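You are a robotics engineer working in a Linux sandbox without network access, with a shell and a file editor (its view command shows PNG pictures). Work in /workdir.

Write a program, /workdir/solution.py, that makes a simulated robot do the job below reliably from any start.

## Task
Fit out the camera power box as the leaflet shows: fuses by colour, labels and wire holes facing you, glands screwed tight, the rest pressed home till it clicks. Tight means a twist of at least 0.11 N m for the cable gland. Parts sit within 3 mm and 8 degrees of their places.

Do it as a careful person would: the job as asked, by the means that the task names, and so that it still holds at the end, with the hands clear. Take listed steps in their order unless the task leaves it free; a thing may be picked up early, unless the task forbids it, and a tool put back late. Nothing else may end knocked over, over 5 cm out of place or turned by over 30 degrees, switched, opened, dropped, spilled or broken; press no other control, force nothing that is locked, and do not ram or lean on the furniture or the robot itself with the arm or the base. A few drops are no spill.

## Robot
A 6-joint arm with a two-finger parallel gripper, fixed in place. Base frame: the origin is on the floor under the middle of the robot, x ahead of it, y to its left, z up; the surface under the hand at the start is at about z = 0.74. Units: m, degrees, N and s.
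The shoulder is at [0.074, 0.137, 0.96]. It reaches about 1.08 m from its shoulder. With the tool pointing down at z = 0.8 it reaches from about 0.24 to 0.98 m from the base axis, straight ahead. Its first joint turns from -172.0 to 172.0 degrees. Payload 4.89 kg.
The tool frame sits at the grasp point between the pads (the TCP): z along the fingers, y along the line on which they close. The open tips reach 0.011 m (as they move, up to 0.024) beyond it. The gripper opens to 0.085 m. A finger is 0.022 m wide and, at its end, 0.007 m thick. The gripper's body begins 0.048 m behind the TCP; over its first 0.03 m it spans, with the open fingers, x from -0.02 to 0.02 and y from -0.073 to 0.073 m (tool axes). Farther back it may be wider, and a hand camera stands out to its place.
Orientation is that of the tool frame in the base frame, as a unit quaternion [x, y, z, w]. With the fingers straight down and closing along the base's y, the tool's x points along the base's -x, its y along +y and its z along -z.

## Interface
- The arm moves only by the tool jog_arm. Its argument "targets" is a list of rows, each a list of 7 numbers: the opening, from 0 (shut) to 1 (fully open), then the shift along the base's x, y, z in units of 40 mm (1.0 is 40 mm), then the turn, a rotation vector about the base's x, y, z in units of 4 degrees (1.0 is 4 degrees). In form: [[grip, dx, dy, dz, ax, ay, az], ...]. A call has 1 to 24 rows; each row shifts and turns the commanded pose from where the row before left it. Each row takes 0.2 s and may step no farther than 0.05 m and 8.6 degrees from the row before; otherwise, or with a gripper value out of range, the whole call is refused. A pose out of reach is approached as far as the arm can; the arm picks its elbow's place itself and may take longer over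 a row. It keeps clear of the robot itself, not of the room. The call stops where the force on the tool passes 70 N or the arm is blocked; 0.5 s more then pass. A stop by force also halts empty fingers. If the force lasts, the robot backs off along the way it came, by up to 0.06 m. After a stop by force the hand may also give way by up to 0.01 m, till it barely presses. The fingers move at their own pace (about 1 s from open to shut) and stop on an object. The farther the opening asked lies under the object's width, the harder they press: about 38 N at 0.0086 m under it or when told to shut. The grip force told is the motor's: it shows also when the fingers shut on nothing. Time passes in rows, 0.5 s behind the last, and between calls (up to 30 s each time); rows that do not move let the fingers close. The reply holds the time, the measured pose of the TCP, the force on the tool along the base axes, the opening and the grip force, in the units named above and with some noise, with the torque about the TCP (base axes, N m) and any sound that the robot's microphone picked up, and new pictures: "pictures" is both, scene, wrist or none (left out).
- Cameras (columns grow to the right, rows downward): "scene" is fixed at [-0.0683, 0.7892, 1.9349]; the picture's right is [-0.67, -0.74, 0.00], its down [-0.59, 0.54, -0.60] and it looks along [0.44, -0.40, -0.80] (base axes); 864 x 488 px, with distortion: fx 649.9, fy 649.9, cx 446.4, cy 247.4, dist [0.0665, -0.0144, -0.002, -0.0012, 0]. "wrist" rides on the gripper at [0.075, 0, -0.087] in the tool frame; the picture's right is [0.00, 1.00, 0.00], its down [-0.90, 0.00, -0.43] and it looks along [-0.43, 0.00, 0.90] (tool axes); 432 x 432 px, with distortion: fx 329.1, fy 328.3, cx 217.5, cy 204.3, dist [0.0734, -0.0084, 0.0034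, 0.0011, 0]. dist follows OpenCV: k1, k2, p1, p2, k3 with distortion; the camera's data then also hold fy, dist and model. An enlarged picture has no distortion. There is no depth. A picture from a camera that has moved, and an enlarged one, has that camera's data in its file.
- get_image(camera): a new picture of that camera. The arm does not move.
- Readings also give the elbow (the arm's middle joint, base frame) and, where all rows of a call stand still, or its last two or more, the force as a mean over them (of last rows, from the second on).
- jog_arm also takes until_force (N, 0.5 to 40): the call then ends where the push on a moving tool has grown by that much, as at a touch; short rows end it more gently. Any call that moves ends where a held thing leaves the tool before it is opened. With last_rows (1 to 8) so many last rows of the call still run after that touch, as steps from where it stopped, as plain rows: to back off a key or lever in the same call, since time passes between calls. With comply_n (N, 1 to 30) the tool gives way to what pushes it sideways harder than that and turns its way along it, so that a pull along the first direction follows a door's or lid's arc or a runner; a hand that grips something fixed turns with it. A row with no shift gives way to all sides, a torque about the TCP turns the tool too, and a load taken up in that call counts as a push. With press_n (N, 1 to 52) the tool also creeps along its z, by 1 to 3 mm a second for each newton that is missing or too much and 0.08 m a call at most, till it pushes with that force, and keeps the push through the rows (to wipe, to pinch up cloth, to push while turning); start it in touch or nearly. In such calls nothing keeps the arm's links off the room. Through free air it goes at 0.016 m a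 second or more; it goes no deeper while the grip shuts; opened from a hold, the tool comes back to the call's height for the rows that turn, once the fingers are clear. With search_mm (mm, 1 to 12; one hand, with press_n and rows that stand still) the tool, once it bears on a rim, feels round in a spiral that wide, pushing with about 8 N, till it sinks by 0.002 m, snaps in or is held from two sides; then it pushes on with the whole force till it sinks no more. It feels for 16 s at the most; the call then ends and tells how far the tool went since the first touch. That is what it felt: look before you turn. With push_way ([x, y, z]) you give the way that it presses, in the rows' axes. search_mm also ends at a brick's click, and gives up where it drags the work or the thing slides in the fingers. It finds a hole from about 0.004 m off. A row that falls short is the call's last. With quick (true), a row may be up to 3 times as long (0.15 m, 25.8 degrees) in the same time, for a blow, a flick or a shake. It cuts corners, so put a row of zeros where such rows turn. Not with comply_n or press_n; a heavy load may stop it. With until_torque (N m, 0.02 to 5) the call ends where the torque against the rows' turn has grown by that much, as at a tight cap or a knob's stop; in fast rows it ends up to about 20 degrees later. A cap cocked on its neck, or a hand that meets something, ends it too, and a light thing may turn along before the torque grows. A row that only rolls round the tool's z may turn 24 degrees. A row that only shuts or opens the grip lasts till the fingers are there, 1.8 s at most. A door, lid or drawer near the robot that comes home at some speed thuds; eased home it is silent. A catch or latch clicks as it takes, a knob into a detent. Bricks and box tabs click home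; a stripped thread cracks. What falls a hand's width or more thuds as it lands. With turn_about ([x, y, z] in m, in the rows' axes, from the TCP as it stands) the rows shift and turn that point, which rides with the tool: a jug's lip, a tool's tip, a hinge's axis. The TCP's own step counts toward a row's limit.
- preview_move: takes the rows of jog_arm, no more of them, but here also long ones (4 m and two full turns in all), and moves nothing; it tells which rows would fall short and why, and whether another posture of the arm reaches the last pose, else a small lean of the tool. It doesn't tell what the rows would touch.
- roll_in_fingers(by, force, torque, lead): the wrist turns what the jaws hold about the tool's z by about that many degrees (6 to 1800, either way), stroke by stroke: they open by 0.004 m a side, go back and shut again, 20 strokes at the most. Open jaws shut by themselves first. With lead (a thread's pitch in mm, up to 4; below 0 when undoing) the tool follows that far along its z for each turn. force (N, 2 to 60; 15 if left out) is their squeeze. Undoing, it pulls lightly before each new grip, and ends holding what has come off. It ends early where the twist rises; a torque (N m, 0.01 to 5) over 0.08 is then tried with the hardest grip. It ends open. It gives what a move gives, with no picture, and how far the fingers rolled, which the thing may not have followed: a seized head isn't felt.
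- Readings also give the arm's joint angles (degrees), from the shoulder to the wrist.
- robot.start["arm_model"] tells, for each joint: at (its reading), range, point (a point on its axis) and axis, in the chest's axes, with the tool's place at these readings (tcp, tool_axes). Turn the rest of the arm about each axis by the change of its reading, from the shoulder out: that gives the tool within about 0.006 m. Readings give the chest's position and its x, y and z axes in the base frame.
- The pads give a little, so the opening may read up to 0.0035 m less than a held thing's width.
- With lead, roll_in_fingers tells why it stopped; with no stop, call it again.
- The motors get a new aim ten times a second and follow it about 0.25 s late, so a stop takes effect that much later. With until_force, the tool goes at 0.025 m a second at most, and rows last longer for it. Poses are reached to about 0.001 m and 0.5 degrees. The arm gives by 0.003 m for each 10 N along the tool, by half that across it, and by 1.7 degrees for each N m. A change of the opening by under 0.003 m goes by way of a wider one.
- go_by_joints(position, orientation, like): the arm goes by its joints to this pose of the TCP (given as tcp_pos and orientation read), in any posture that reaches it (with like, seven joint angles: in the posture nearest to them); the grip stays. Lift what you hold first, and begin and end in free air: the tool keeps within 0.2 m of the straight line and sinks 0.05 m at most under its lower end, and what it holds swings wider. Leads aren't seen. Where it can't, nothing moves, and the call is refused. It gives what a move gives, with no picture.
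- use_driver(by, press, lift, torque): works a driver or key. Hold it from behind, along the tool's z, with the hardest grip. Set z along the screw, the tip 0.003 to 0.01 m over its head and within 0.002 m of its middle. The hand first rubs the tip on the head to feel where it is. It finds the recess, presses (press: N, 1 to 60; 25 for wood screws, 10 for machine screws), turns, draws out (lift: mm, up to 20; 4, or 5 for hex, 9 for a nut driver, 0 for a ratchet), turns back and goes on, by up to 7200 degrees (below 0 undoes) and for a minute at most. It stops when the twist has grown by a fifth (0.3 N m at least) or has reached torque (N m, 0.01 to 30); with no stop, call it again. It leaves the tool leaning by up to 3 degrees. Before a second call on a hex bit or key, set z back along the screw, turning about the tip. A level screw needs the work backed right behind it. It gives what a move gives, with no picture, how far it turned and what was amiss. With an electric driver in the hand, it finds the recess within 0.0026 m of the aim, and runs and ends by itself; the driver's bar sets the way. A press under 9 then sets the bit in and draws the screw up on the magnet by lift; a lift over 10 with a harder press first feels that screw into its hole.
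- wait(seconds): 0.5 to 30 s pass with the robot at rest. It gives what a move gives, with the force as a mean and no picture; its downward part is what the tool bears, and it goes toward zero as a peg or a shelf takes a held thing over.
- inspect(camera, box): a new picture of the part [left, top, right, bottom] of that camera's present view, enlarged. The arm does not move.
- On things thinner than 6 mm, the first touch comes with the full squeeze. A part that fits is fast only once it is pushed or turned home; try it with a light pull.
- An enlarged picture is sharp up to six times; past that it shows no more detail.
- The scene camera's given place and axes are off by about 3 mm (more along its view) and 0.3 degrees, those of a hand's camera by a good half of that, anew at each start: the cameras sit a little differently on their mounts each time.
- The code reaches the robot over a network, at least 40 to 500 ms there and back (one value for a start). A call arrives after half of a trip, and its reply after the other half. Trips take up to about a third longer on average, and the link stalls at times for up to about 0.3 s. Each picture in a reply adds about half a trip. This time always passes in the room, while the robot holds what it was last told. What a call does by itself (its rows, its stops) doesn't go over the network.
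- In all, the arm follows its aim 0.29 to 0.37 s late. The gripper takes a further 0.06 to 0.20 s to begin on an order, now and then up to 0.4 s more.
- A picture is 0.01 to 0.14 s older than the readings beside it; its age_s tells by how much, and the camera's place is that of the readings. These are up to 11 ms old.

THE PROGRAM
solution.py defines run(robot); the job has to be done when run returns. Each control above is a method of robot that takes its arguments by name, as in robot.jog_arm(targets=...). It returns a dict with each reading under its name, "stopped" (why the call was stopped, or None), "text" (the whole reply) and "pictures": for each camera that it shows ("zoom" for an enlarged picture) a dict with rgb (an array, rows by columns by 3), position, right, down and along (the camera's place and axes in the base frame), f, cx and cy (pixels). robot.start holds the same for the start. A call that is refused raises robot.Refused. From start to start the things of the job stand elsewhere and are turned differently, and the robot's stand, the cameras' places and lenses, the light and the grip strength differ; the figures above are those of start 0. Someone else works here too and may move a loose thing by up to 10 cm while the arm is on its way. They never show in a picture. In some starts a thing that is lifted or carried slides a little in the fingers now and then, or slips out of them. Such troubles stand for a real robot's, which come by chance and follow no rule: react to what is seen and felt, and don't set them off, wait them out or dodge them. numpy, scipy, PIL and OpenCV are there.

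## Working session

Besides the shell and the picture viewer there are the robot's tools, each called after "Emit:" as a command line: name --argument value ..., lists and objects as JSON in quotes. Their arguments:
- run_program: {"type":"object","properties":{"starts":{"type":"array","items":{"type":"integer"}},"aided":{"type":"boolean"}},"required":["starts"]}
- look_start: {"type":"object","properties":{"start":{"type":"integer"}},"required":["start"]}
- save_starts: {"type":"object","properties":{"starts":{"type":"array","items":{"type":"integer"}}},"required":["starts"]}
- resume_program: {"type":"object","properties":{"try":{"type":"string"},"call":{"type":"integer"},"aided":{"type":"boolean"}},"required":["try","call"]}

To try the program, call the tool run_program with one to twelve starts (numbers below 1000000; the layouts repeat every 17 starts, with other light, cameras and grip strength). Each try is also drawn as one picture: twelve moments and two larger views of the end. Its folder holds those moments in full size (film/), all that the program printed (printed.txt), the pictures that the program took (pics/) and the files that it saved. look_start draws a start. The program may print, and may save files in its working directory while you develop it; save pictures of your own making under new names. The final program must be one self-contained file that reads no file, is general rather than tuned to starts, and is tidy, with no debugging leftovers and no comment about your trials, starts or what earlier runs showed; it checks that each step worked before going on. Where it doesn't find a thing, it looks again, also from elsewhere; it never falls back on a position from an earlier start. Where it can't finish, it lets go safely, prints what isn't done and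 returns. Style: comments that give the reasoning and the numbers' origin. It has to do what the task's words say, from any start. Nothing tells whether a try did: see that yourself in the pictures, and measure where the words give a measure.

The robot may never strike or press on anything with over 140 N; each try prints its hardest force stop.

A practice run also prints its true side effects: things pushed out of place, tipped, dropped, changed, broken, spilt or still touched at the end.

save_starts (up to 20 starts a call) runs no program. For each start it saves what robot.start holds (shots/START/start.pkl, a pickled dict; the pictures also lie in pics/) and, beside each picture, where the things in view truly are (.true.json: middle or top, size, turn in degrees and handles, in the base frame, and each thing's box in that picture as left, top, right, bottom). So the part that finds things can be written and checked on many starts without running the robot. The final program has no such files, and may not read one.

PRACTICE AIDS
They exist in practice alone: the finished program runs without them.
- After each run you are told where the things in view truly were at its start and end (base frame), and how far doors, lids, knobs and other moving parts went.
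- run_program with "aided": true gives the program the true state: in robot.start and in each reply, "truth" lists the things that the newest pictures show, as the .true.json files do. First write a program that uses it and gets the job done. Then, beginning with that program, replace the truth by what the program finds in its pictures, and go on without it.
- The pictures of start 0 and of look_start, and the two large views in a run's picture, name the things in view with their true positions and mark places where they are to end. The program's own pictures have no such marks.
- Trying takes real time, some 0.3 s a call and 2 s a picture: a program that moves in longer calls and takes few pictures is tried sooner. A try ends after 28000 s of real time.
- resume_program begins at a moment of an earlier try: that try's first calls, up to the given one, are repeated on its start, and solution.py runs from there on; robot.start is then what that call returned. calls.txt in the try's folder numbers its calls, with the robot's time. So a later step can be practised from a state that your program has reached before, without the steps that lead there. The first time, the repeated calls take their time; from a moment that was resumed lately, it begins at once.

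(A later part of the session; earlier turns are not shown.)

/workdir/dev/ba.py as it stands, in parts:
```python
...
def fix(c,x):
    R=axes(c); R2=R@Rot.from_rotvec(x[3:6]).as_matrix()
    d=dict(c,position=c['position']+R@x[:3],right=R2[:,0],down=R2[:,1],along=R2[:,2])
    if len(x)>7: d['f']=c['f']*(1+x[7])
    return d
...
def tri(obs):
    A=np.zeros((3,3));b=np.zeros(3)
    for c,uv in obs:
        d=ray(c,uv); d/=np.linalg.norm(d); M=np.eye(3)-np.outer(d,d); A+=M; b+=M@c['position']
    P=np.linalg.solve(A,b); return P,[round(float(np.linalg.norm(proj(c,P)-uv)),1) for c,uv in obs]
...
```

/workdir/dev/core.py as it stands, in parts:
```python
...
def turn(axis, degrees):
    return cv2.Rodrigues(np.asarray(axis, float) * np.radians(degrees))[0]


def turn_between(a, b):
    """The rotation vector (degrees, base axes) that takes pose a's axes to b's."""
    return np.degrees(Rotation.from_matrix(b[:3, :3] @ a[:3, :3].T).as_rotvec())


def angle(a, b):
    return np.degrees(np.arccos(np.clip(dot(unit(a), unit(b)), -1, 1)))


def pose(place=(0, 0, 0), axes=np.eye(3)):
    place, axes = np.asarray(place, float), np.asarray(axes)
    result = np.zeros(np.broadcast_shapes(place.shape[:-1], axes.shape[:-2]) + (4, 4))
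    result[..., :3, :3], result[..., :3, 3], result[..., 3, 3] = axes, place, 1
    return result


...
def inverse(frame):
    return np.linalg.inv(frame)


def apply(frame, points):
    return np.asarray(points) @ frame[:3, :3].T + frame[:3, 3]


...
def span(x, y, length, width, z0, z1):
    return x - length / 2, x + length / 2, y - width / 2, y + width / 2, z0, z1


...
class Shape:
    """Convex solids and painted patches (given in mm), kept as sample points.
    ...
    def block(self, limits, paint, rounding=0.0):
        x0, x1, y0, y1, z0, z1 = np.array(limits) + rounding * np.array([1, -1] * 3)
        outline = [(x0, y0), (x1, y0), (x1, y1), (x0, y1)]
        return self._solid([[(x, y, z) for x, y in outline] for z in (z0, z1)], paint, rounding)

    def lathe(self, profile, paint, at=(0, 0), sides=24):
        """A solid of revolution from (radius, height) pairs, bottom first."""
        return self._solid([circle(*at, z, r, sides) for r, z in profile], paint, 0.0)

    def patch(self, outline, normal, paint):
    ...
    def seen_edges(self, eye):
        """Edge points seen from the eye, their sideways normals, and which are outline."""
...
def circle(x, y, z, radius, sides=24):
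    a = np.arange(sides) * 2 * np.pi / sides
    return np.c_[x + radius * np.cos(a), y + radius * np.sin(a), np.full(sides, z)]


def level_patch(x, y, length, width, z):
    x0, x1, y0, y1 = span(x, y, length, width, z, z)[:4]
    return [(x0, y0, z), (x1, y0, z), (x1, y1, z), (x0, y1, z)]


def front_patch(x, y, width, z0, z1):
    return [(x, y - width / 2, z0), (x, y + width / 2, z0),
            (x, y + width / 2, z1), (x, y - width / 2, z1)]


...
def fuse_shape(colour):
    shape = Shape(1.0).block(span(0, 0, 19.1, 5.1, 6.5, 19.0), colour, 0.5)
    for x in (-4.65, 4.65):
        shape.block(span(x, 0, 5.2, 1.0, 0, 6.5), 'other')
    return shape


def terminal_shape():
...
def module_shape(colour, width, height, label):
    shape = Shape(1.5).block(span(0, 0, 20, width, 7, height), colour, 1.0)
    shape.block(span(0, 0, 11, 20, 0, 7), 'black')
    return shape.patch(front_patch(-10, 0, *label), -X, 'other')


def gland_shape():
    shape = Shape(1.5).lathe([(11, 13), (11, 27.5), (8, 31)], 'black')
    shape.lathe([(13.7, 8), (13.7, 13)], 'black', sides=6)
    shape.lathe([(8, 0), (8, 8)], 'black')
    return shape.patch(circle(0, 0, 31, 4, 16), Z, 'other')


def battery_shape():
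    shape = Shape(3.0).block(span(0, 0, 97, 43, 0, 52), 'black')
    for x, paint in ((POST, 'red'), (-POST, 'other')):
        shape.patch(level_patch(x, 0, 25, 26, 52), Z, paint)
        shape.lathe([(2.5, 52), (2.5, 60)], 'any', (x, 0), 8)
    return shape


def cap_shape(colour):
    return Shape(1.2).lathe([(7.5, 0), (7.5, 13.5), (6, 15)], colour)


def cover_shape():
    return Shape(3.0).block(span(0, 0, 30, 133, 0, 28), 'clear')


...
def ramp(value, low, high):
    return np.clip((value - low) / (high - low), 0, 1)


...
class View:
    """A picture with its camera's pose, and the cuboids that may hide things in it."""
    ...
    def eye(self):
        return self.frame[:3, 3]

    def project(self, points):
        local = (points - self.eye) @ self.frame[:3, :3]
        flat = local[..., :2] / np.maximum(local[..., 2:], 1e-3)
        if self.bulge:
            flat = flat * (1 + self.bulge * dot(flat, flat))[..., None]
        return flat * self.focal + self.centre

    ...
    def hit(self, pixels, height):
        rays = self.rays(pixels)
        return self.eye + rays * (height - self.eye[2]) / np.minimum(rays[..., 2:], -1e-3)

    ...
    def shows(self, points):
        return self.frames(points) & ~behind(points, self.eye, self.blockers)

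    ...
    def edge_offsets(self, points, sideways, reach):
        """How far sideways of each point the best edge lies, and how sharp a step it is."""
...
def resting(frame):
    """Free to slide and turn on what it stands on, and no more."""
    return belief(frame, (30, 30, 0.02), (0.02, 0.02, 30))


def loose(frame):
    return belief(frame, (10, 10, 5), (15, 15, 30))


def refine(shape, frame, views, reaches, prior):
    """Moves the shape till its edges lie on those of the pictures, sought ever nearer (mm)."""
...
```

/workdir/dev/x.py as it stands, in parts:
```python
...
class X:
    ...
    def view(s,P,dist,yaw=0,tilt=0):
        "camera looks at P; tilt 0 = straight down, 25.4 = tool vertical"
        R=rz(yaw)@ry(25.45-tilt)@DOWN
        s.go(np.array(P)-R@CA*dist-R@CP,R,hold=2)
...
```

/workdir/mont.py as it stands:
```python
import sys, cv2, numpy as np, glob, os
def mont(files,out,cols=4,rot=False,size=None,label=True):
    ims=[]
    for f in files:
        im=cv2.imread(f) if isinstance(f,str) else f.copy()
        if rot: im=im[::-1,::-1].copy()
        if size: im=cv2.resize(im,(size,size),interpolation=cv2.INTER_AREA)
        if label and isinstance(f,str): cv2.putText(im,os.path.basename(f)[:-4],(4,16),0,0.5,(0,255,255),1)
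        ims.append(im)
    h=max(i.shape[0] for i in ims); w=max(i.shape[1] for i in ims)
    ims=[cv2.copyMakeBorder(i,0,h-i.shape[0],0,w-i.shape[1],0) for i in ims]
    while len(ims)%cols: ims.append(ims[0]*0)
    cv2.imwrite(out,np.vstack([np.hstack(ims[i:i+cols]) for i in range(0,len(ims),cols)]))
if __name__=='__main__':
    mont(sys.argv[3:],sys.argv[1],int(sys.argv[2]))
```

View /workdir/v/b.png

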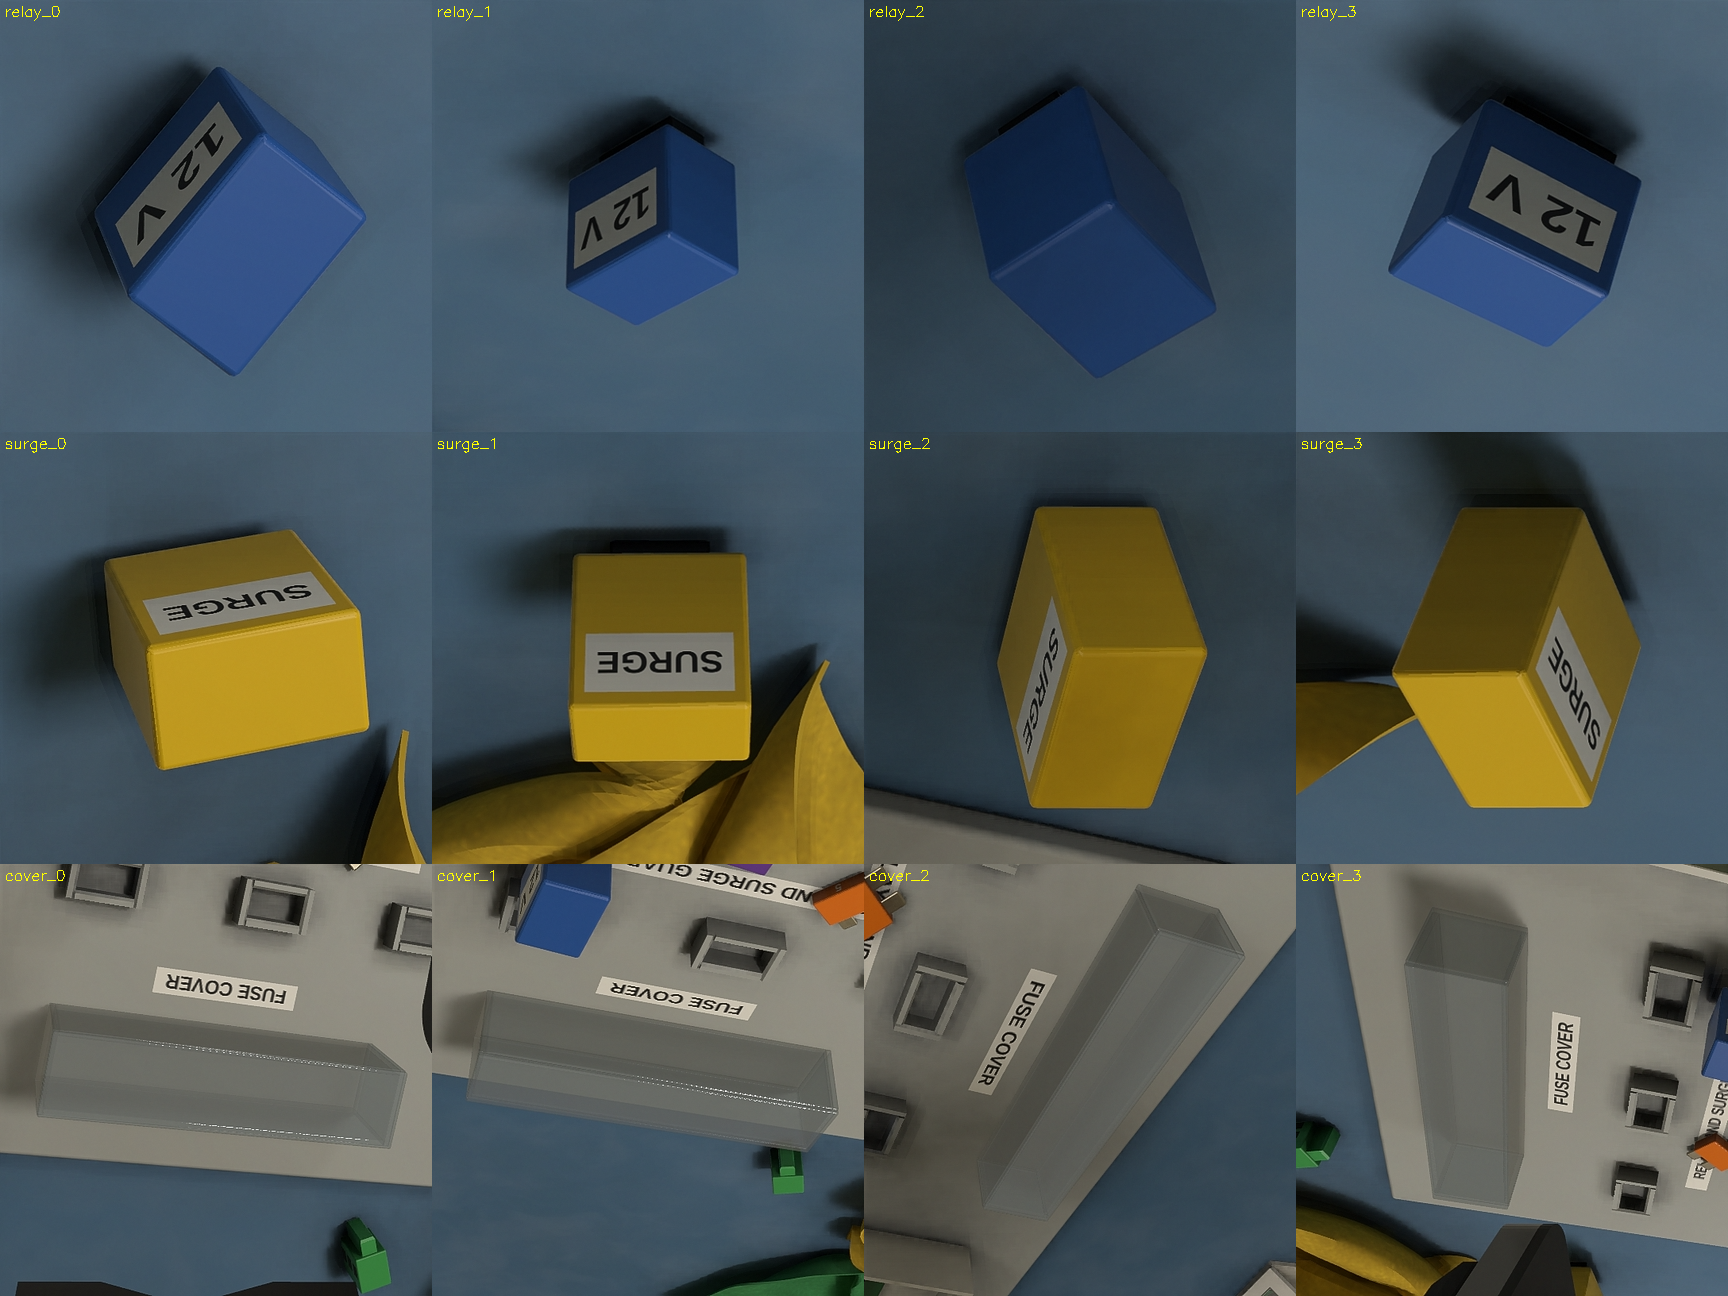

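View /workdir/v/c.png

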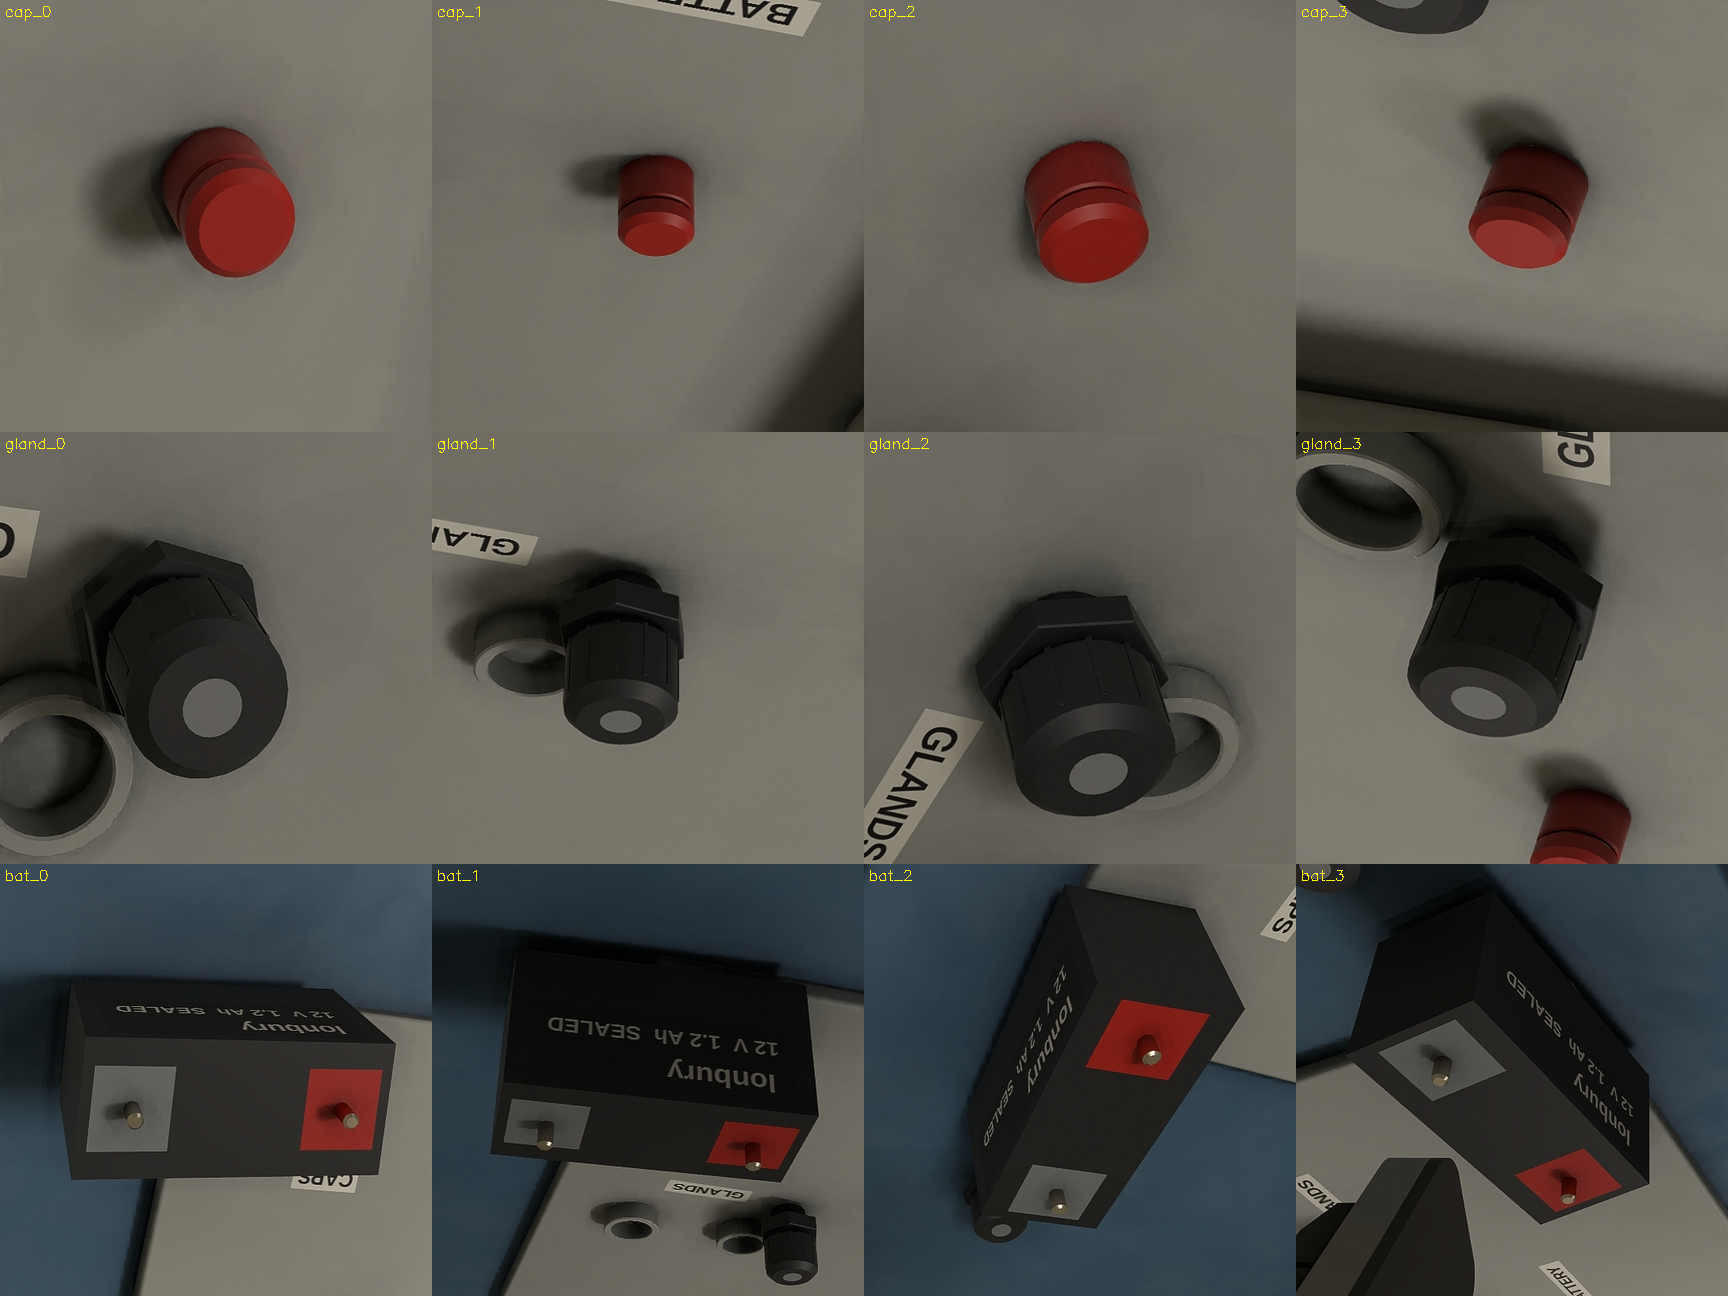

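```bash
cd /workdir/dev && cat > ov.py <<'E'
from core import *
import pickle,sys,time
sys.path.insert(0,'/workdir')
from mont import mont
np.set_printoptions(precision=2,suppress=True,linewidth=200)
def overlay(view,items,scale=1,gain=1.0):
    im=np.clip(view.rgb*gain,0,255).astype(np.uint8)[:,:,::-1].copy()
    if scale!=1: im=cv2.resize(im,None,fx=scale,fy=scale,interpolation=cv2.INTER_CUBIC)
    for k,(shape,frame) in enumerate(items):
        p,_,c=shape.seen_edges(apply(inverse(frame),view.eye)); p=apply(frame,p); ok=view.shows(p)
        for (u,v),o in zip((view.project(p)+.5)*scale-.5,ok):
            if o and abs(u)<5000 and abs(v)<5000: cv2.circle(im,(int(round(u*8)),int(round(v*8))),8,[(0,255,255),(255,0,255),(255,255,0)][k%3],-1,cv2.LINE_AA,3)
    return im
E
cat > t2.py <<'E'
from ov import *
D=pickle.load(open('../runs/003_start0/out.pkl','rb')); x=np.load('cal0.npy'); print(x*1e3)
corr=pose(x[:3],Rotation.from_rotvec(x[3:6]).as_matrix())
for n in 'fuse tb tblie relay surge cover cap gland bat'.split():
    v=View(D[n+'_0'],corr); c=v.hit([216,216],.755)
    t=min(D[n+'_0']['truth'],key=lambda t:np.linalg.norm(np.array(t['centre'])-c)) if D[n+'_0']['truth'] else None
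    print(n,c*1e3,t)
E
python3 t2.py
```

```text
[ -1.04   1.    -4.35  -1.06  -1.3    1.76 757.48]
fuse [459.64 386.73 755.  ] {'name': 'red blade fuse', 'centre': [0.459, 0.388, 0.751], 'size': [0.005, 0.019, 0.019], 'yaw': -30.0, 'tilt': 90, 'foot_top_z': [0.748, 0.753]}
tb [473.24 346.95 755.  ] {'name': 'green terminal block', 'centre': [0.473, 0.348, 0.759], 'size': [0.015, 0.014, 0.023], 'yaw': -12.0, 'tilt': 0, 'foot_top_z': [0.748, 0.771]}
tblie [774.32 523.11 755.  ] {'name': 'green terminal block', 'centre': [0.776, 0.525, 0.748], 'size': [0.015, 0.014, 0.023], 'yaw': -2.0, 'tilt': 90, 'foot_top_z': [0.74, 0.755]}
relay [505.98 643.11 755.  ] {'name': 'plug-in relay', 'centre': [0.504, 0.643, 0.756], 'size': [0.028, 0.02, 0.033], 'yaw': -31.0, 'tilt': 0, 'foot_top_z': [0.74, 0.773]}
surge [659.82 620.96 755.  ] {'name': 'surge guard', 'centre': [0.655, 0.619, 0.761], 'size': [0.034, 0.02, 0.043], 'yaw': -74.0, 'tilt': 0, 'foot_top_z': [0.74, 0.783]}
cover [704.06 441.73 755.  ] {'name': 'fuse cover', 'centre': [0.7, 0.44, 0.762], 'size': [0.133, 0.03, 0.028], 'yaw': -90.0, 'tilt': 0, 'foot_top_z': [0.748, 0.776]}
cap [585.65 -27.46 755.  ] {'name': 'red terminal cap', 'centre': [0.584, -0.027, 0.755], 'size': [0.015, 0.015, 0.015], 'yaw': 35.0, 'tilt': 0, 'foot_top_z': [0.748, 0.763]}
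gland [593.83 -89.   755.  ] {'name': 'red terminal cap', 'centre': [0.584, -0.027, 0.755], 'size': [0.015, 0.015, 0.015], 'yaw': 35.0, 'tilt': 0, 'foot_top_z': [0.748, 0.763]}
bat [ 473.64 -189.63  755.  ] {'name': 'standby battery', 'centre': [0.463, -0.197, 0.778], 'size': [0.043, 0.097, 0.06], 'yaw': 5.0, 'tilt': 0, 'foot_top_z': [0.748, 0.808]}
```

```bash
cd /workdir/dev && cat > t2.py <<'E'
from ov import *
D=pickle.load(open('../runs/003_start0/out.pkl','rb')); x=np.load('cal0.npy')
corr=pose(x[:3],Rotation.from_rotvec(x[3:6]).as_matrix())
def score(sh,f,vs):
    s=0
    for v in vs:
        p,n,c=sh.seen_edges(apply(inverse(f),v.eye)); o,st=v.edge_offsets(apply(f,p),n@f[:3,:3].T,1e-3); s+=(ramp(st,.05,.6)*np.exp(-(o/5e-4)**2)).mean()
    return s/len(vs)
S=dict(fuse=(fuse_shape('red'),(.459,.388,.7506),turn(X,90),range(0,360,10)),tb=(terminal_shape(),(.473,.348,.759),np.eye(3),(78,258)),
tblie=(terminal_shape(),(.776,.525,.7476),turn(X,90),range(0,360,10)),tblie2=(terminal_shape(),(.776,.525,.7476),turn(X,-90),range(0,360,10)),
relay=(module_shape('blue',28,33,(24,17,29)),(.504,.643,.7565),np.eye(3),(59,239)),surge=(module_shape('yellow',34,43,(28,28,40)),(.655,.619,.7615),np.eye(3),(16,196)),
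cover=(cover_shape(),(.7,.44,.762),np.eye(3),(0,)),cap=(cap_shape('red'),(.584,-.027,.7555),np.eye(3),(0,)),gland=(gland_shape(),(.590,-.090,.7635),np.eye(3),range(0,60,10)),bat=(battery_shape(),(.463,-.197,.778),np.eye(3),(95,275)))
F={}
for n,(sh,c,R,yaws) in S.items():
    vs=[View(D[n.rstrip('2')+'_%d'%k],corr) for k in range(4)]; res=[]
    for yaw in yaws:
        A=turn(Z,yaw)@R; f=pose(c-A@sh.middle,A); f=refine(sh,f,vs,(3,2,1.5,1),resting(f)); res.append((score(sh,f,vs),f))
    s,f=max(res,key=lambda r:r[0]); t=time.time(); g=refine(sh,f,vs,(1,1,.6),loose(f)); F[n]=g
    print(n,round(s,2),round(score(sh,g,vs),2),apply(g,sh.middle)*1e3,(apply(g,sh.middle)-apply(f,sh.middle))*1e3,turn_between(f,g),round(time.time()-t,3))
    S[n]=[overlay(v,[(sh,g)],gain=1.4) for v in vs]
pickle.dump(F,open('fits0.pkl','wb'))
mont(S['fuse']+S['tb']+S['tblie'],'../v/a.png',4); mont(S['relay']+S['surge']+S['cover'],'../v/b.png',4); mont(S['cap']+S['gland']+S['bat'],'../v/c.png',4)
E
python3 t2.py
```

```text
fuse 0.76 0.74 [458.03 388.45 750.55] [ 0.04 -0.01 -0.05] [ 0.2   1.25 -0.1 ] 0.01
tb 0.71 0.83 [471.91 348.62 759.95] [-0.15  0.05  0.93] [0.43 1.06 0.05] 0.011
tblie 0.6 0.61 [774.84 525.23 747.64] [-0.12 -0.09  0.05] [-1.05  1.44 -0.46] 0.01
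tblie2 0.58 0.62 [774.66 525.21 747.51] [-0.14 -0.04 -0.09] [ 0.74 -0.2   0.29] 0.011
relay 0.75 0.79 [503.65 642.79 756.24] [ 0.04  0.07 -0.23] [-0.19  0.17 -0.11] 0.01
surge 0.83 0.84 [654.12 619.46 761.59] [-0.01 -0.02  0.09] [-0.15  0.18 -0.02] 0.009
cover 0.65 0.67 [699.51 440.8  761.68] [ 0.14  0.05 -0.31] [0.2  0.2  0.08] 0.008
cap 0.87 0.87 [583.42 -26.39 755.52] [-0.   -0.    0.02] [ 0.09 -0.28 -1.64] 0.008
gland 0.22 0.22 [590.69 -91.58 763.49] [ 0.18 -0.01 -0.01] [ 0.19 -1.26 -1.29] 0.014
bat 0.69 0.71 [ 462.47 -196.71  777.94] [ 0.08 -0.02 -0.05] [ 0.16 -0.32  0.06] 0.012
```

View /workdir/v/a.png

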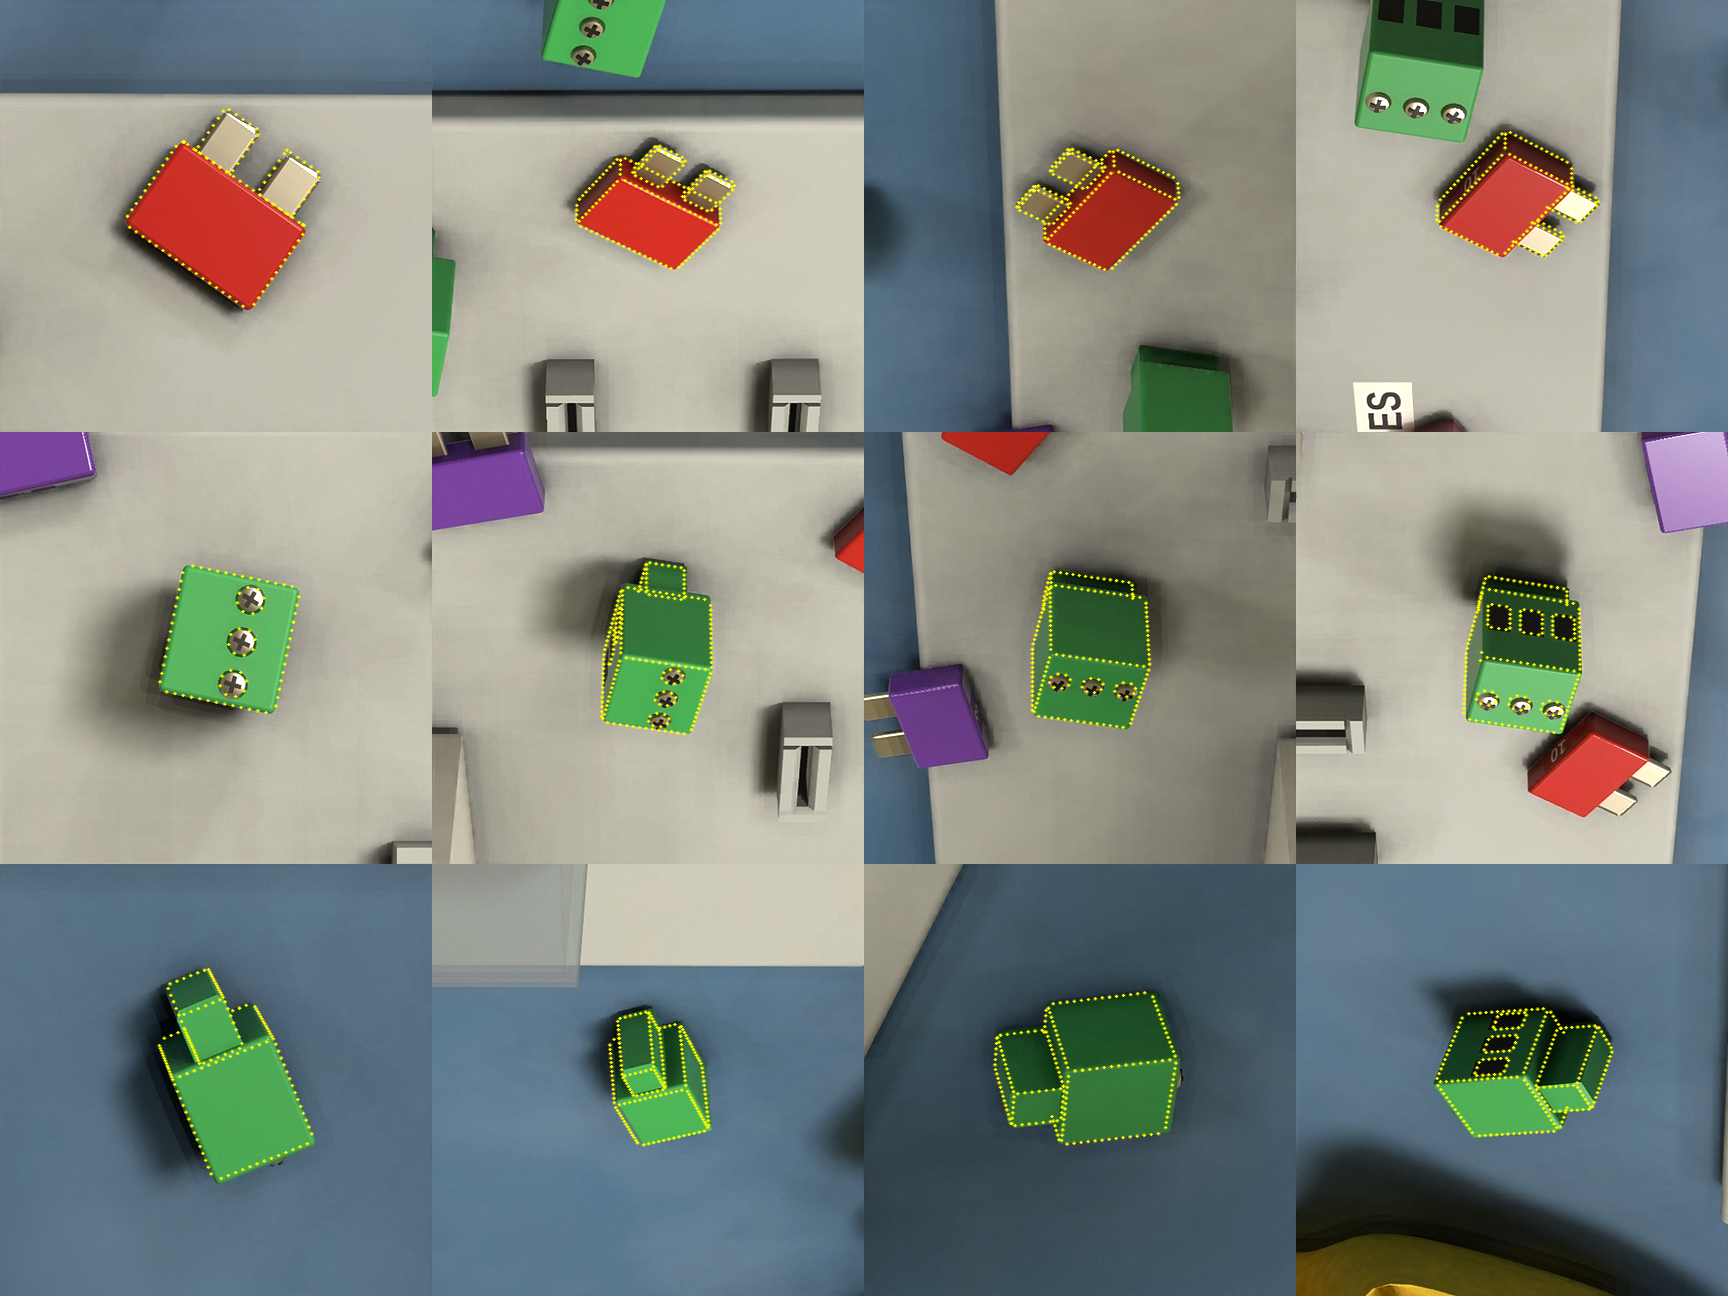

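```bash
cd /workdir/dev && cat > t3.py <<'E'
from ov import *
D=pickle.load(open('../runs/003_start0/out.pkl','rb')); x=np.load('cal0.npy'); F=pickle.load(open('fits0.pkl','rb'))
corr=pose(x[:3],Rotation.from_rotvec(x[3:6]).as_matrix())
Shape._face=lambda *a:None
def score(sh,f,vs,w):
    s=0
    for v in vs:
        p,n,c=sh.seen_edges(apply(inverse(f),v.eye)); o,st=v.edge_offsets(apply(f,p),n@f[:3,:3].T,w*2.5); s+=(ramp(st,.05,.6)*np.exp(-(o/w)**2)).mean()
    return s/len(vs)
def fuse(L,W,b,h,bx,bw,bt):
    s=Shape(1.0).block(span(0,0,L,W,b,h),'r',.4)
    for x in(-bx,bx): s.block(span(x,0,bw,bt,0,b),'o')
    return s
def tb(L,W,b,h,pl,pw,hy,hw,z0,z1,sx,sr):
    s=Shape(1.0).block(span(0,0,L,W,b,h),'g',.5).block(span(0,0,pl,pw,0,b),'g',.5)
    for y in(-hy,0,hy): s.patch(front_patch(-L/2,y,hw,z0,z1),-X,'o').patch(circle(sx,y,h,sr,8),Z,'o')
    return s
def mod(L,W,b,h,pl,pw,lw,z0,z1):
    return Shape(1.5).block(span(0,0,L,W,b,h),'c',1.).block(span(0,0,pl,pw,0,b),'b').patch(front_patch(-L/2,0,lw,z0,z1),-X,'o')
def gl(r,z1,z2,r2,z3,hr,z0,tr,dr):
    return Shape(1.5).lathe([(r,z1),(r,z2),(r2,z3)],'b').lathe([(hr,z0),(hr,z1)],'b',sides=6).lathe([(tr,0),(tr,z0)],'b').patch(circle(0,0,z3,dr,16),Z,'o')
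def bat(L,W,h,P,pl,pw,pr,ph,P2):
    s=Shape(3.0).block(span(0,0,L,W,0,h),'b')
    for k in(1,-1): s.patch(level_patch(k*P,0,pl,pw,h),Z,'r').lathe([(pr,h),(pr,ph)],'a',(k*P2,0),8)
    return s
def cap(r,z1,r2,z2): return Shape(1.2).lathe([(r,0),(r,z1),(r2,z2)],'c')
def cov(L,W,h): return Shape(3.).block(span(0,0,L,W,0,h),'c')
from ba import tri,fix
P,e=tri([(fix(D['gland_%d'%k],x),u) for k,u in enumerate([(212,275),(188,289),(234,341),(182,270)])]); print(P,e)
vs=[View(D['gland_%d'%k],corr) for k in range(4)]
F['gland']=max((pose([P[0],P[1],.748],turn(Z,a)) for a in range(0,60,3)),key=lambda f:score(gland_shape(),f,vs,6e-4))
ims=[]
for names,fn,p in ((['fuse'],fuse,[19.1,5.1,6.5,19,4.65,5.2,1]),(['tb','tblie2'],tb,[14,15.2,7.5,22.5,6,13,5,3.4,11,16,1.5,1.7]),(['relay'],mod,[20,28,7,33,11,20,24,17,29]),(['surge'],mod,[20,34,7,43,11,20,28,28,40]),(['gland'],gl,[11,13,27.5,8,31,13.7,8,8,4]),(['bat'],bat,[97,43,52,32.5,25,26,2.5,60,32.5]),(['cap'],cap,[7.5,13.5,6,15]),(['cover'],cov,[30,133,28])):
    V={n:[View(D[n.rstrip('2')+'_%d'%k],corr) for k in range(4)] for n in names}; p=np.array(p,float)
    def ev(p,w):
        sh=fn(*p); fs={n:refine(sh,F[n],V[n],(1,.7),loose(F[n])) for n in names}
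        return np.mean([score(sh,fs[n],V[n],w) for n in names]),fs
    for st,w in ((1,6e-4),(.5,5e-4),(.5,4e-4),(.25,3e-4),(.25,3e-4),(.1,3e-4),(.1,3e-4)):
        best,fs=ev(p,w); F.update(fs)
        for i in range(len(p)):
            for d in(st,-st):
                q=p.copy(); q[i]+=d
                if q[i]<=0.1: continue
                s,fs=ev(q,w)
                if s>best+1e-3: best,p=s,q; F.update(fs); break
    print(names,p,round(best,2),[(round(apply(F[n],fn(*p).corners)[:,2].min()*1e3,2),angle(F[n][:3,2],Z).round(1)) for n in names])
    if names[0] in('relay','gland','bat'): ims+=[overlay(v,[(fn(*p),F[names[0]])],gain=1.8) for v in V[names[0]]]
mont(ims,'../v/a.png',4); pickle.dump(F,open('fits1.pkl','wb'))
E
python3 t3.py
```

```text
[ 0.59 -0.1   0.78] [0.4, 0.9, 0.8, 0.4]
['fuse'] [19.1   4.45  6.5  18.75  4.65  5.6   0.25] 0.69 [(np.float64(748.49), np.float64(89.6))]
['tb', 'tblie2'] [14.   15.1   6.6  22.6   6.75 14.25  5.25  3.4  10.75 16.    1.5   1.7 ] 0.67 [(np.float64(748.47), np.float64(1.3)), (np.float64(739.71), np.float64(90.6))]
['relay'] [20.   27.9   6.8  32.75 11.   18.75 26.   16.6  29.75] 0.74 [(np.float64(739.93), np.float64(0.3))]
['surge'] [19.85 34.    6.65 43.    9.35 20.   29.   28.   40.  ] 0.76 [(np.float64(740.24), np.float64(0.1))]
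['gland'] [11.1  13.15 28.5   8.5  31.   13.45  7.    7.    4.1 ] 0.65 [(np.float64(748.08), np.float64(0.1))]
['bat'] [97.25 43.   51.6  33.1  24.35 26.5   2.5  59.   33.25] 0.71 [(np.float64(748.24), np.float64(0.1))]
['cap'] [ 7.5  13.15  6.   14.75] 0.81 [(np.float64(748.16), np.float64(0.2))]
['cover'] [ 30.15 133.15  28.25] 0.64 [(np.float64(747.26), np.float64(0.2))]
```

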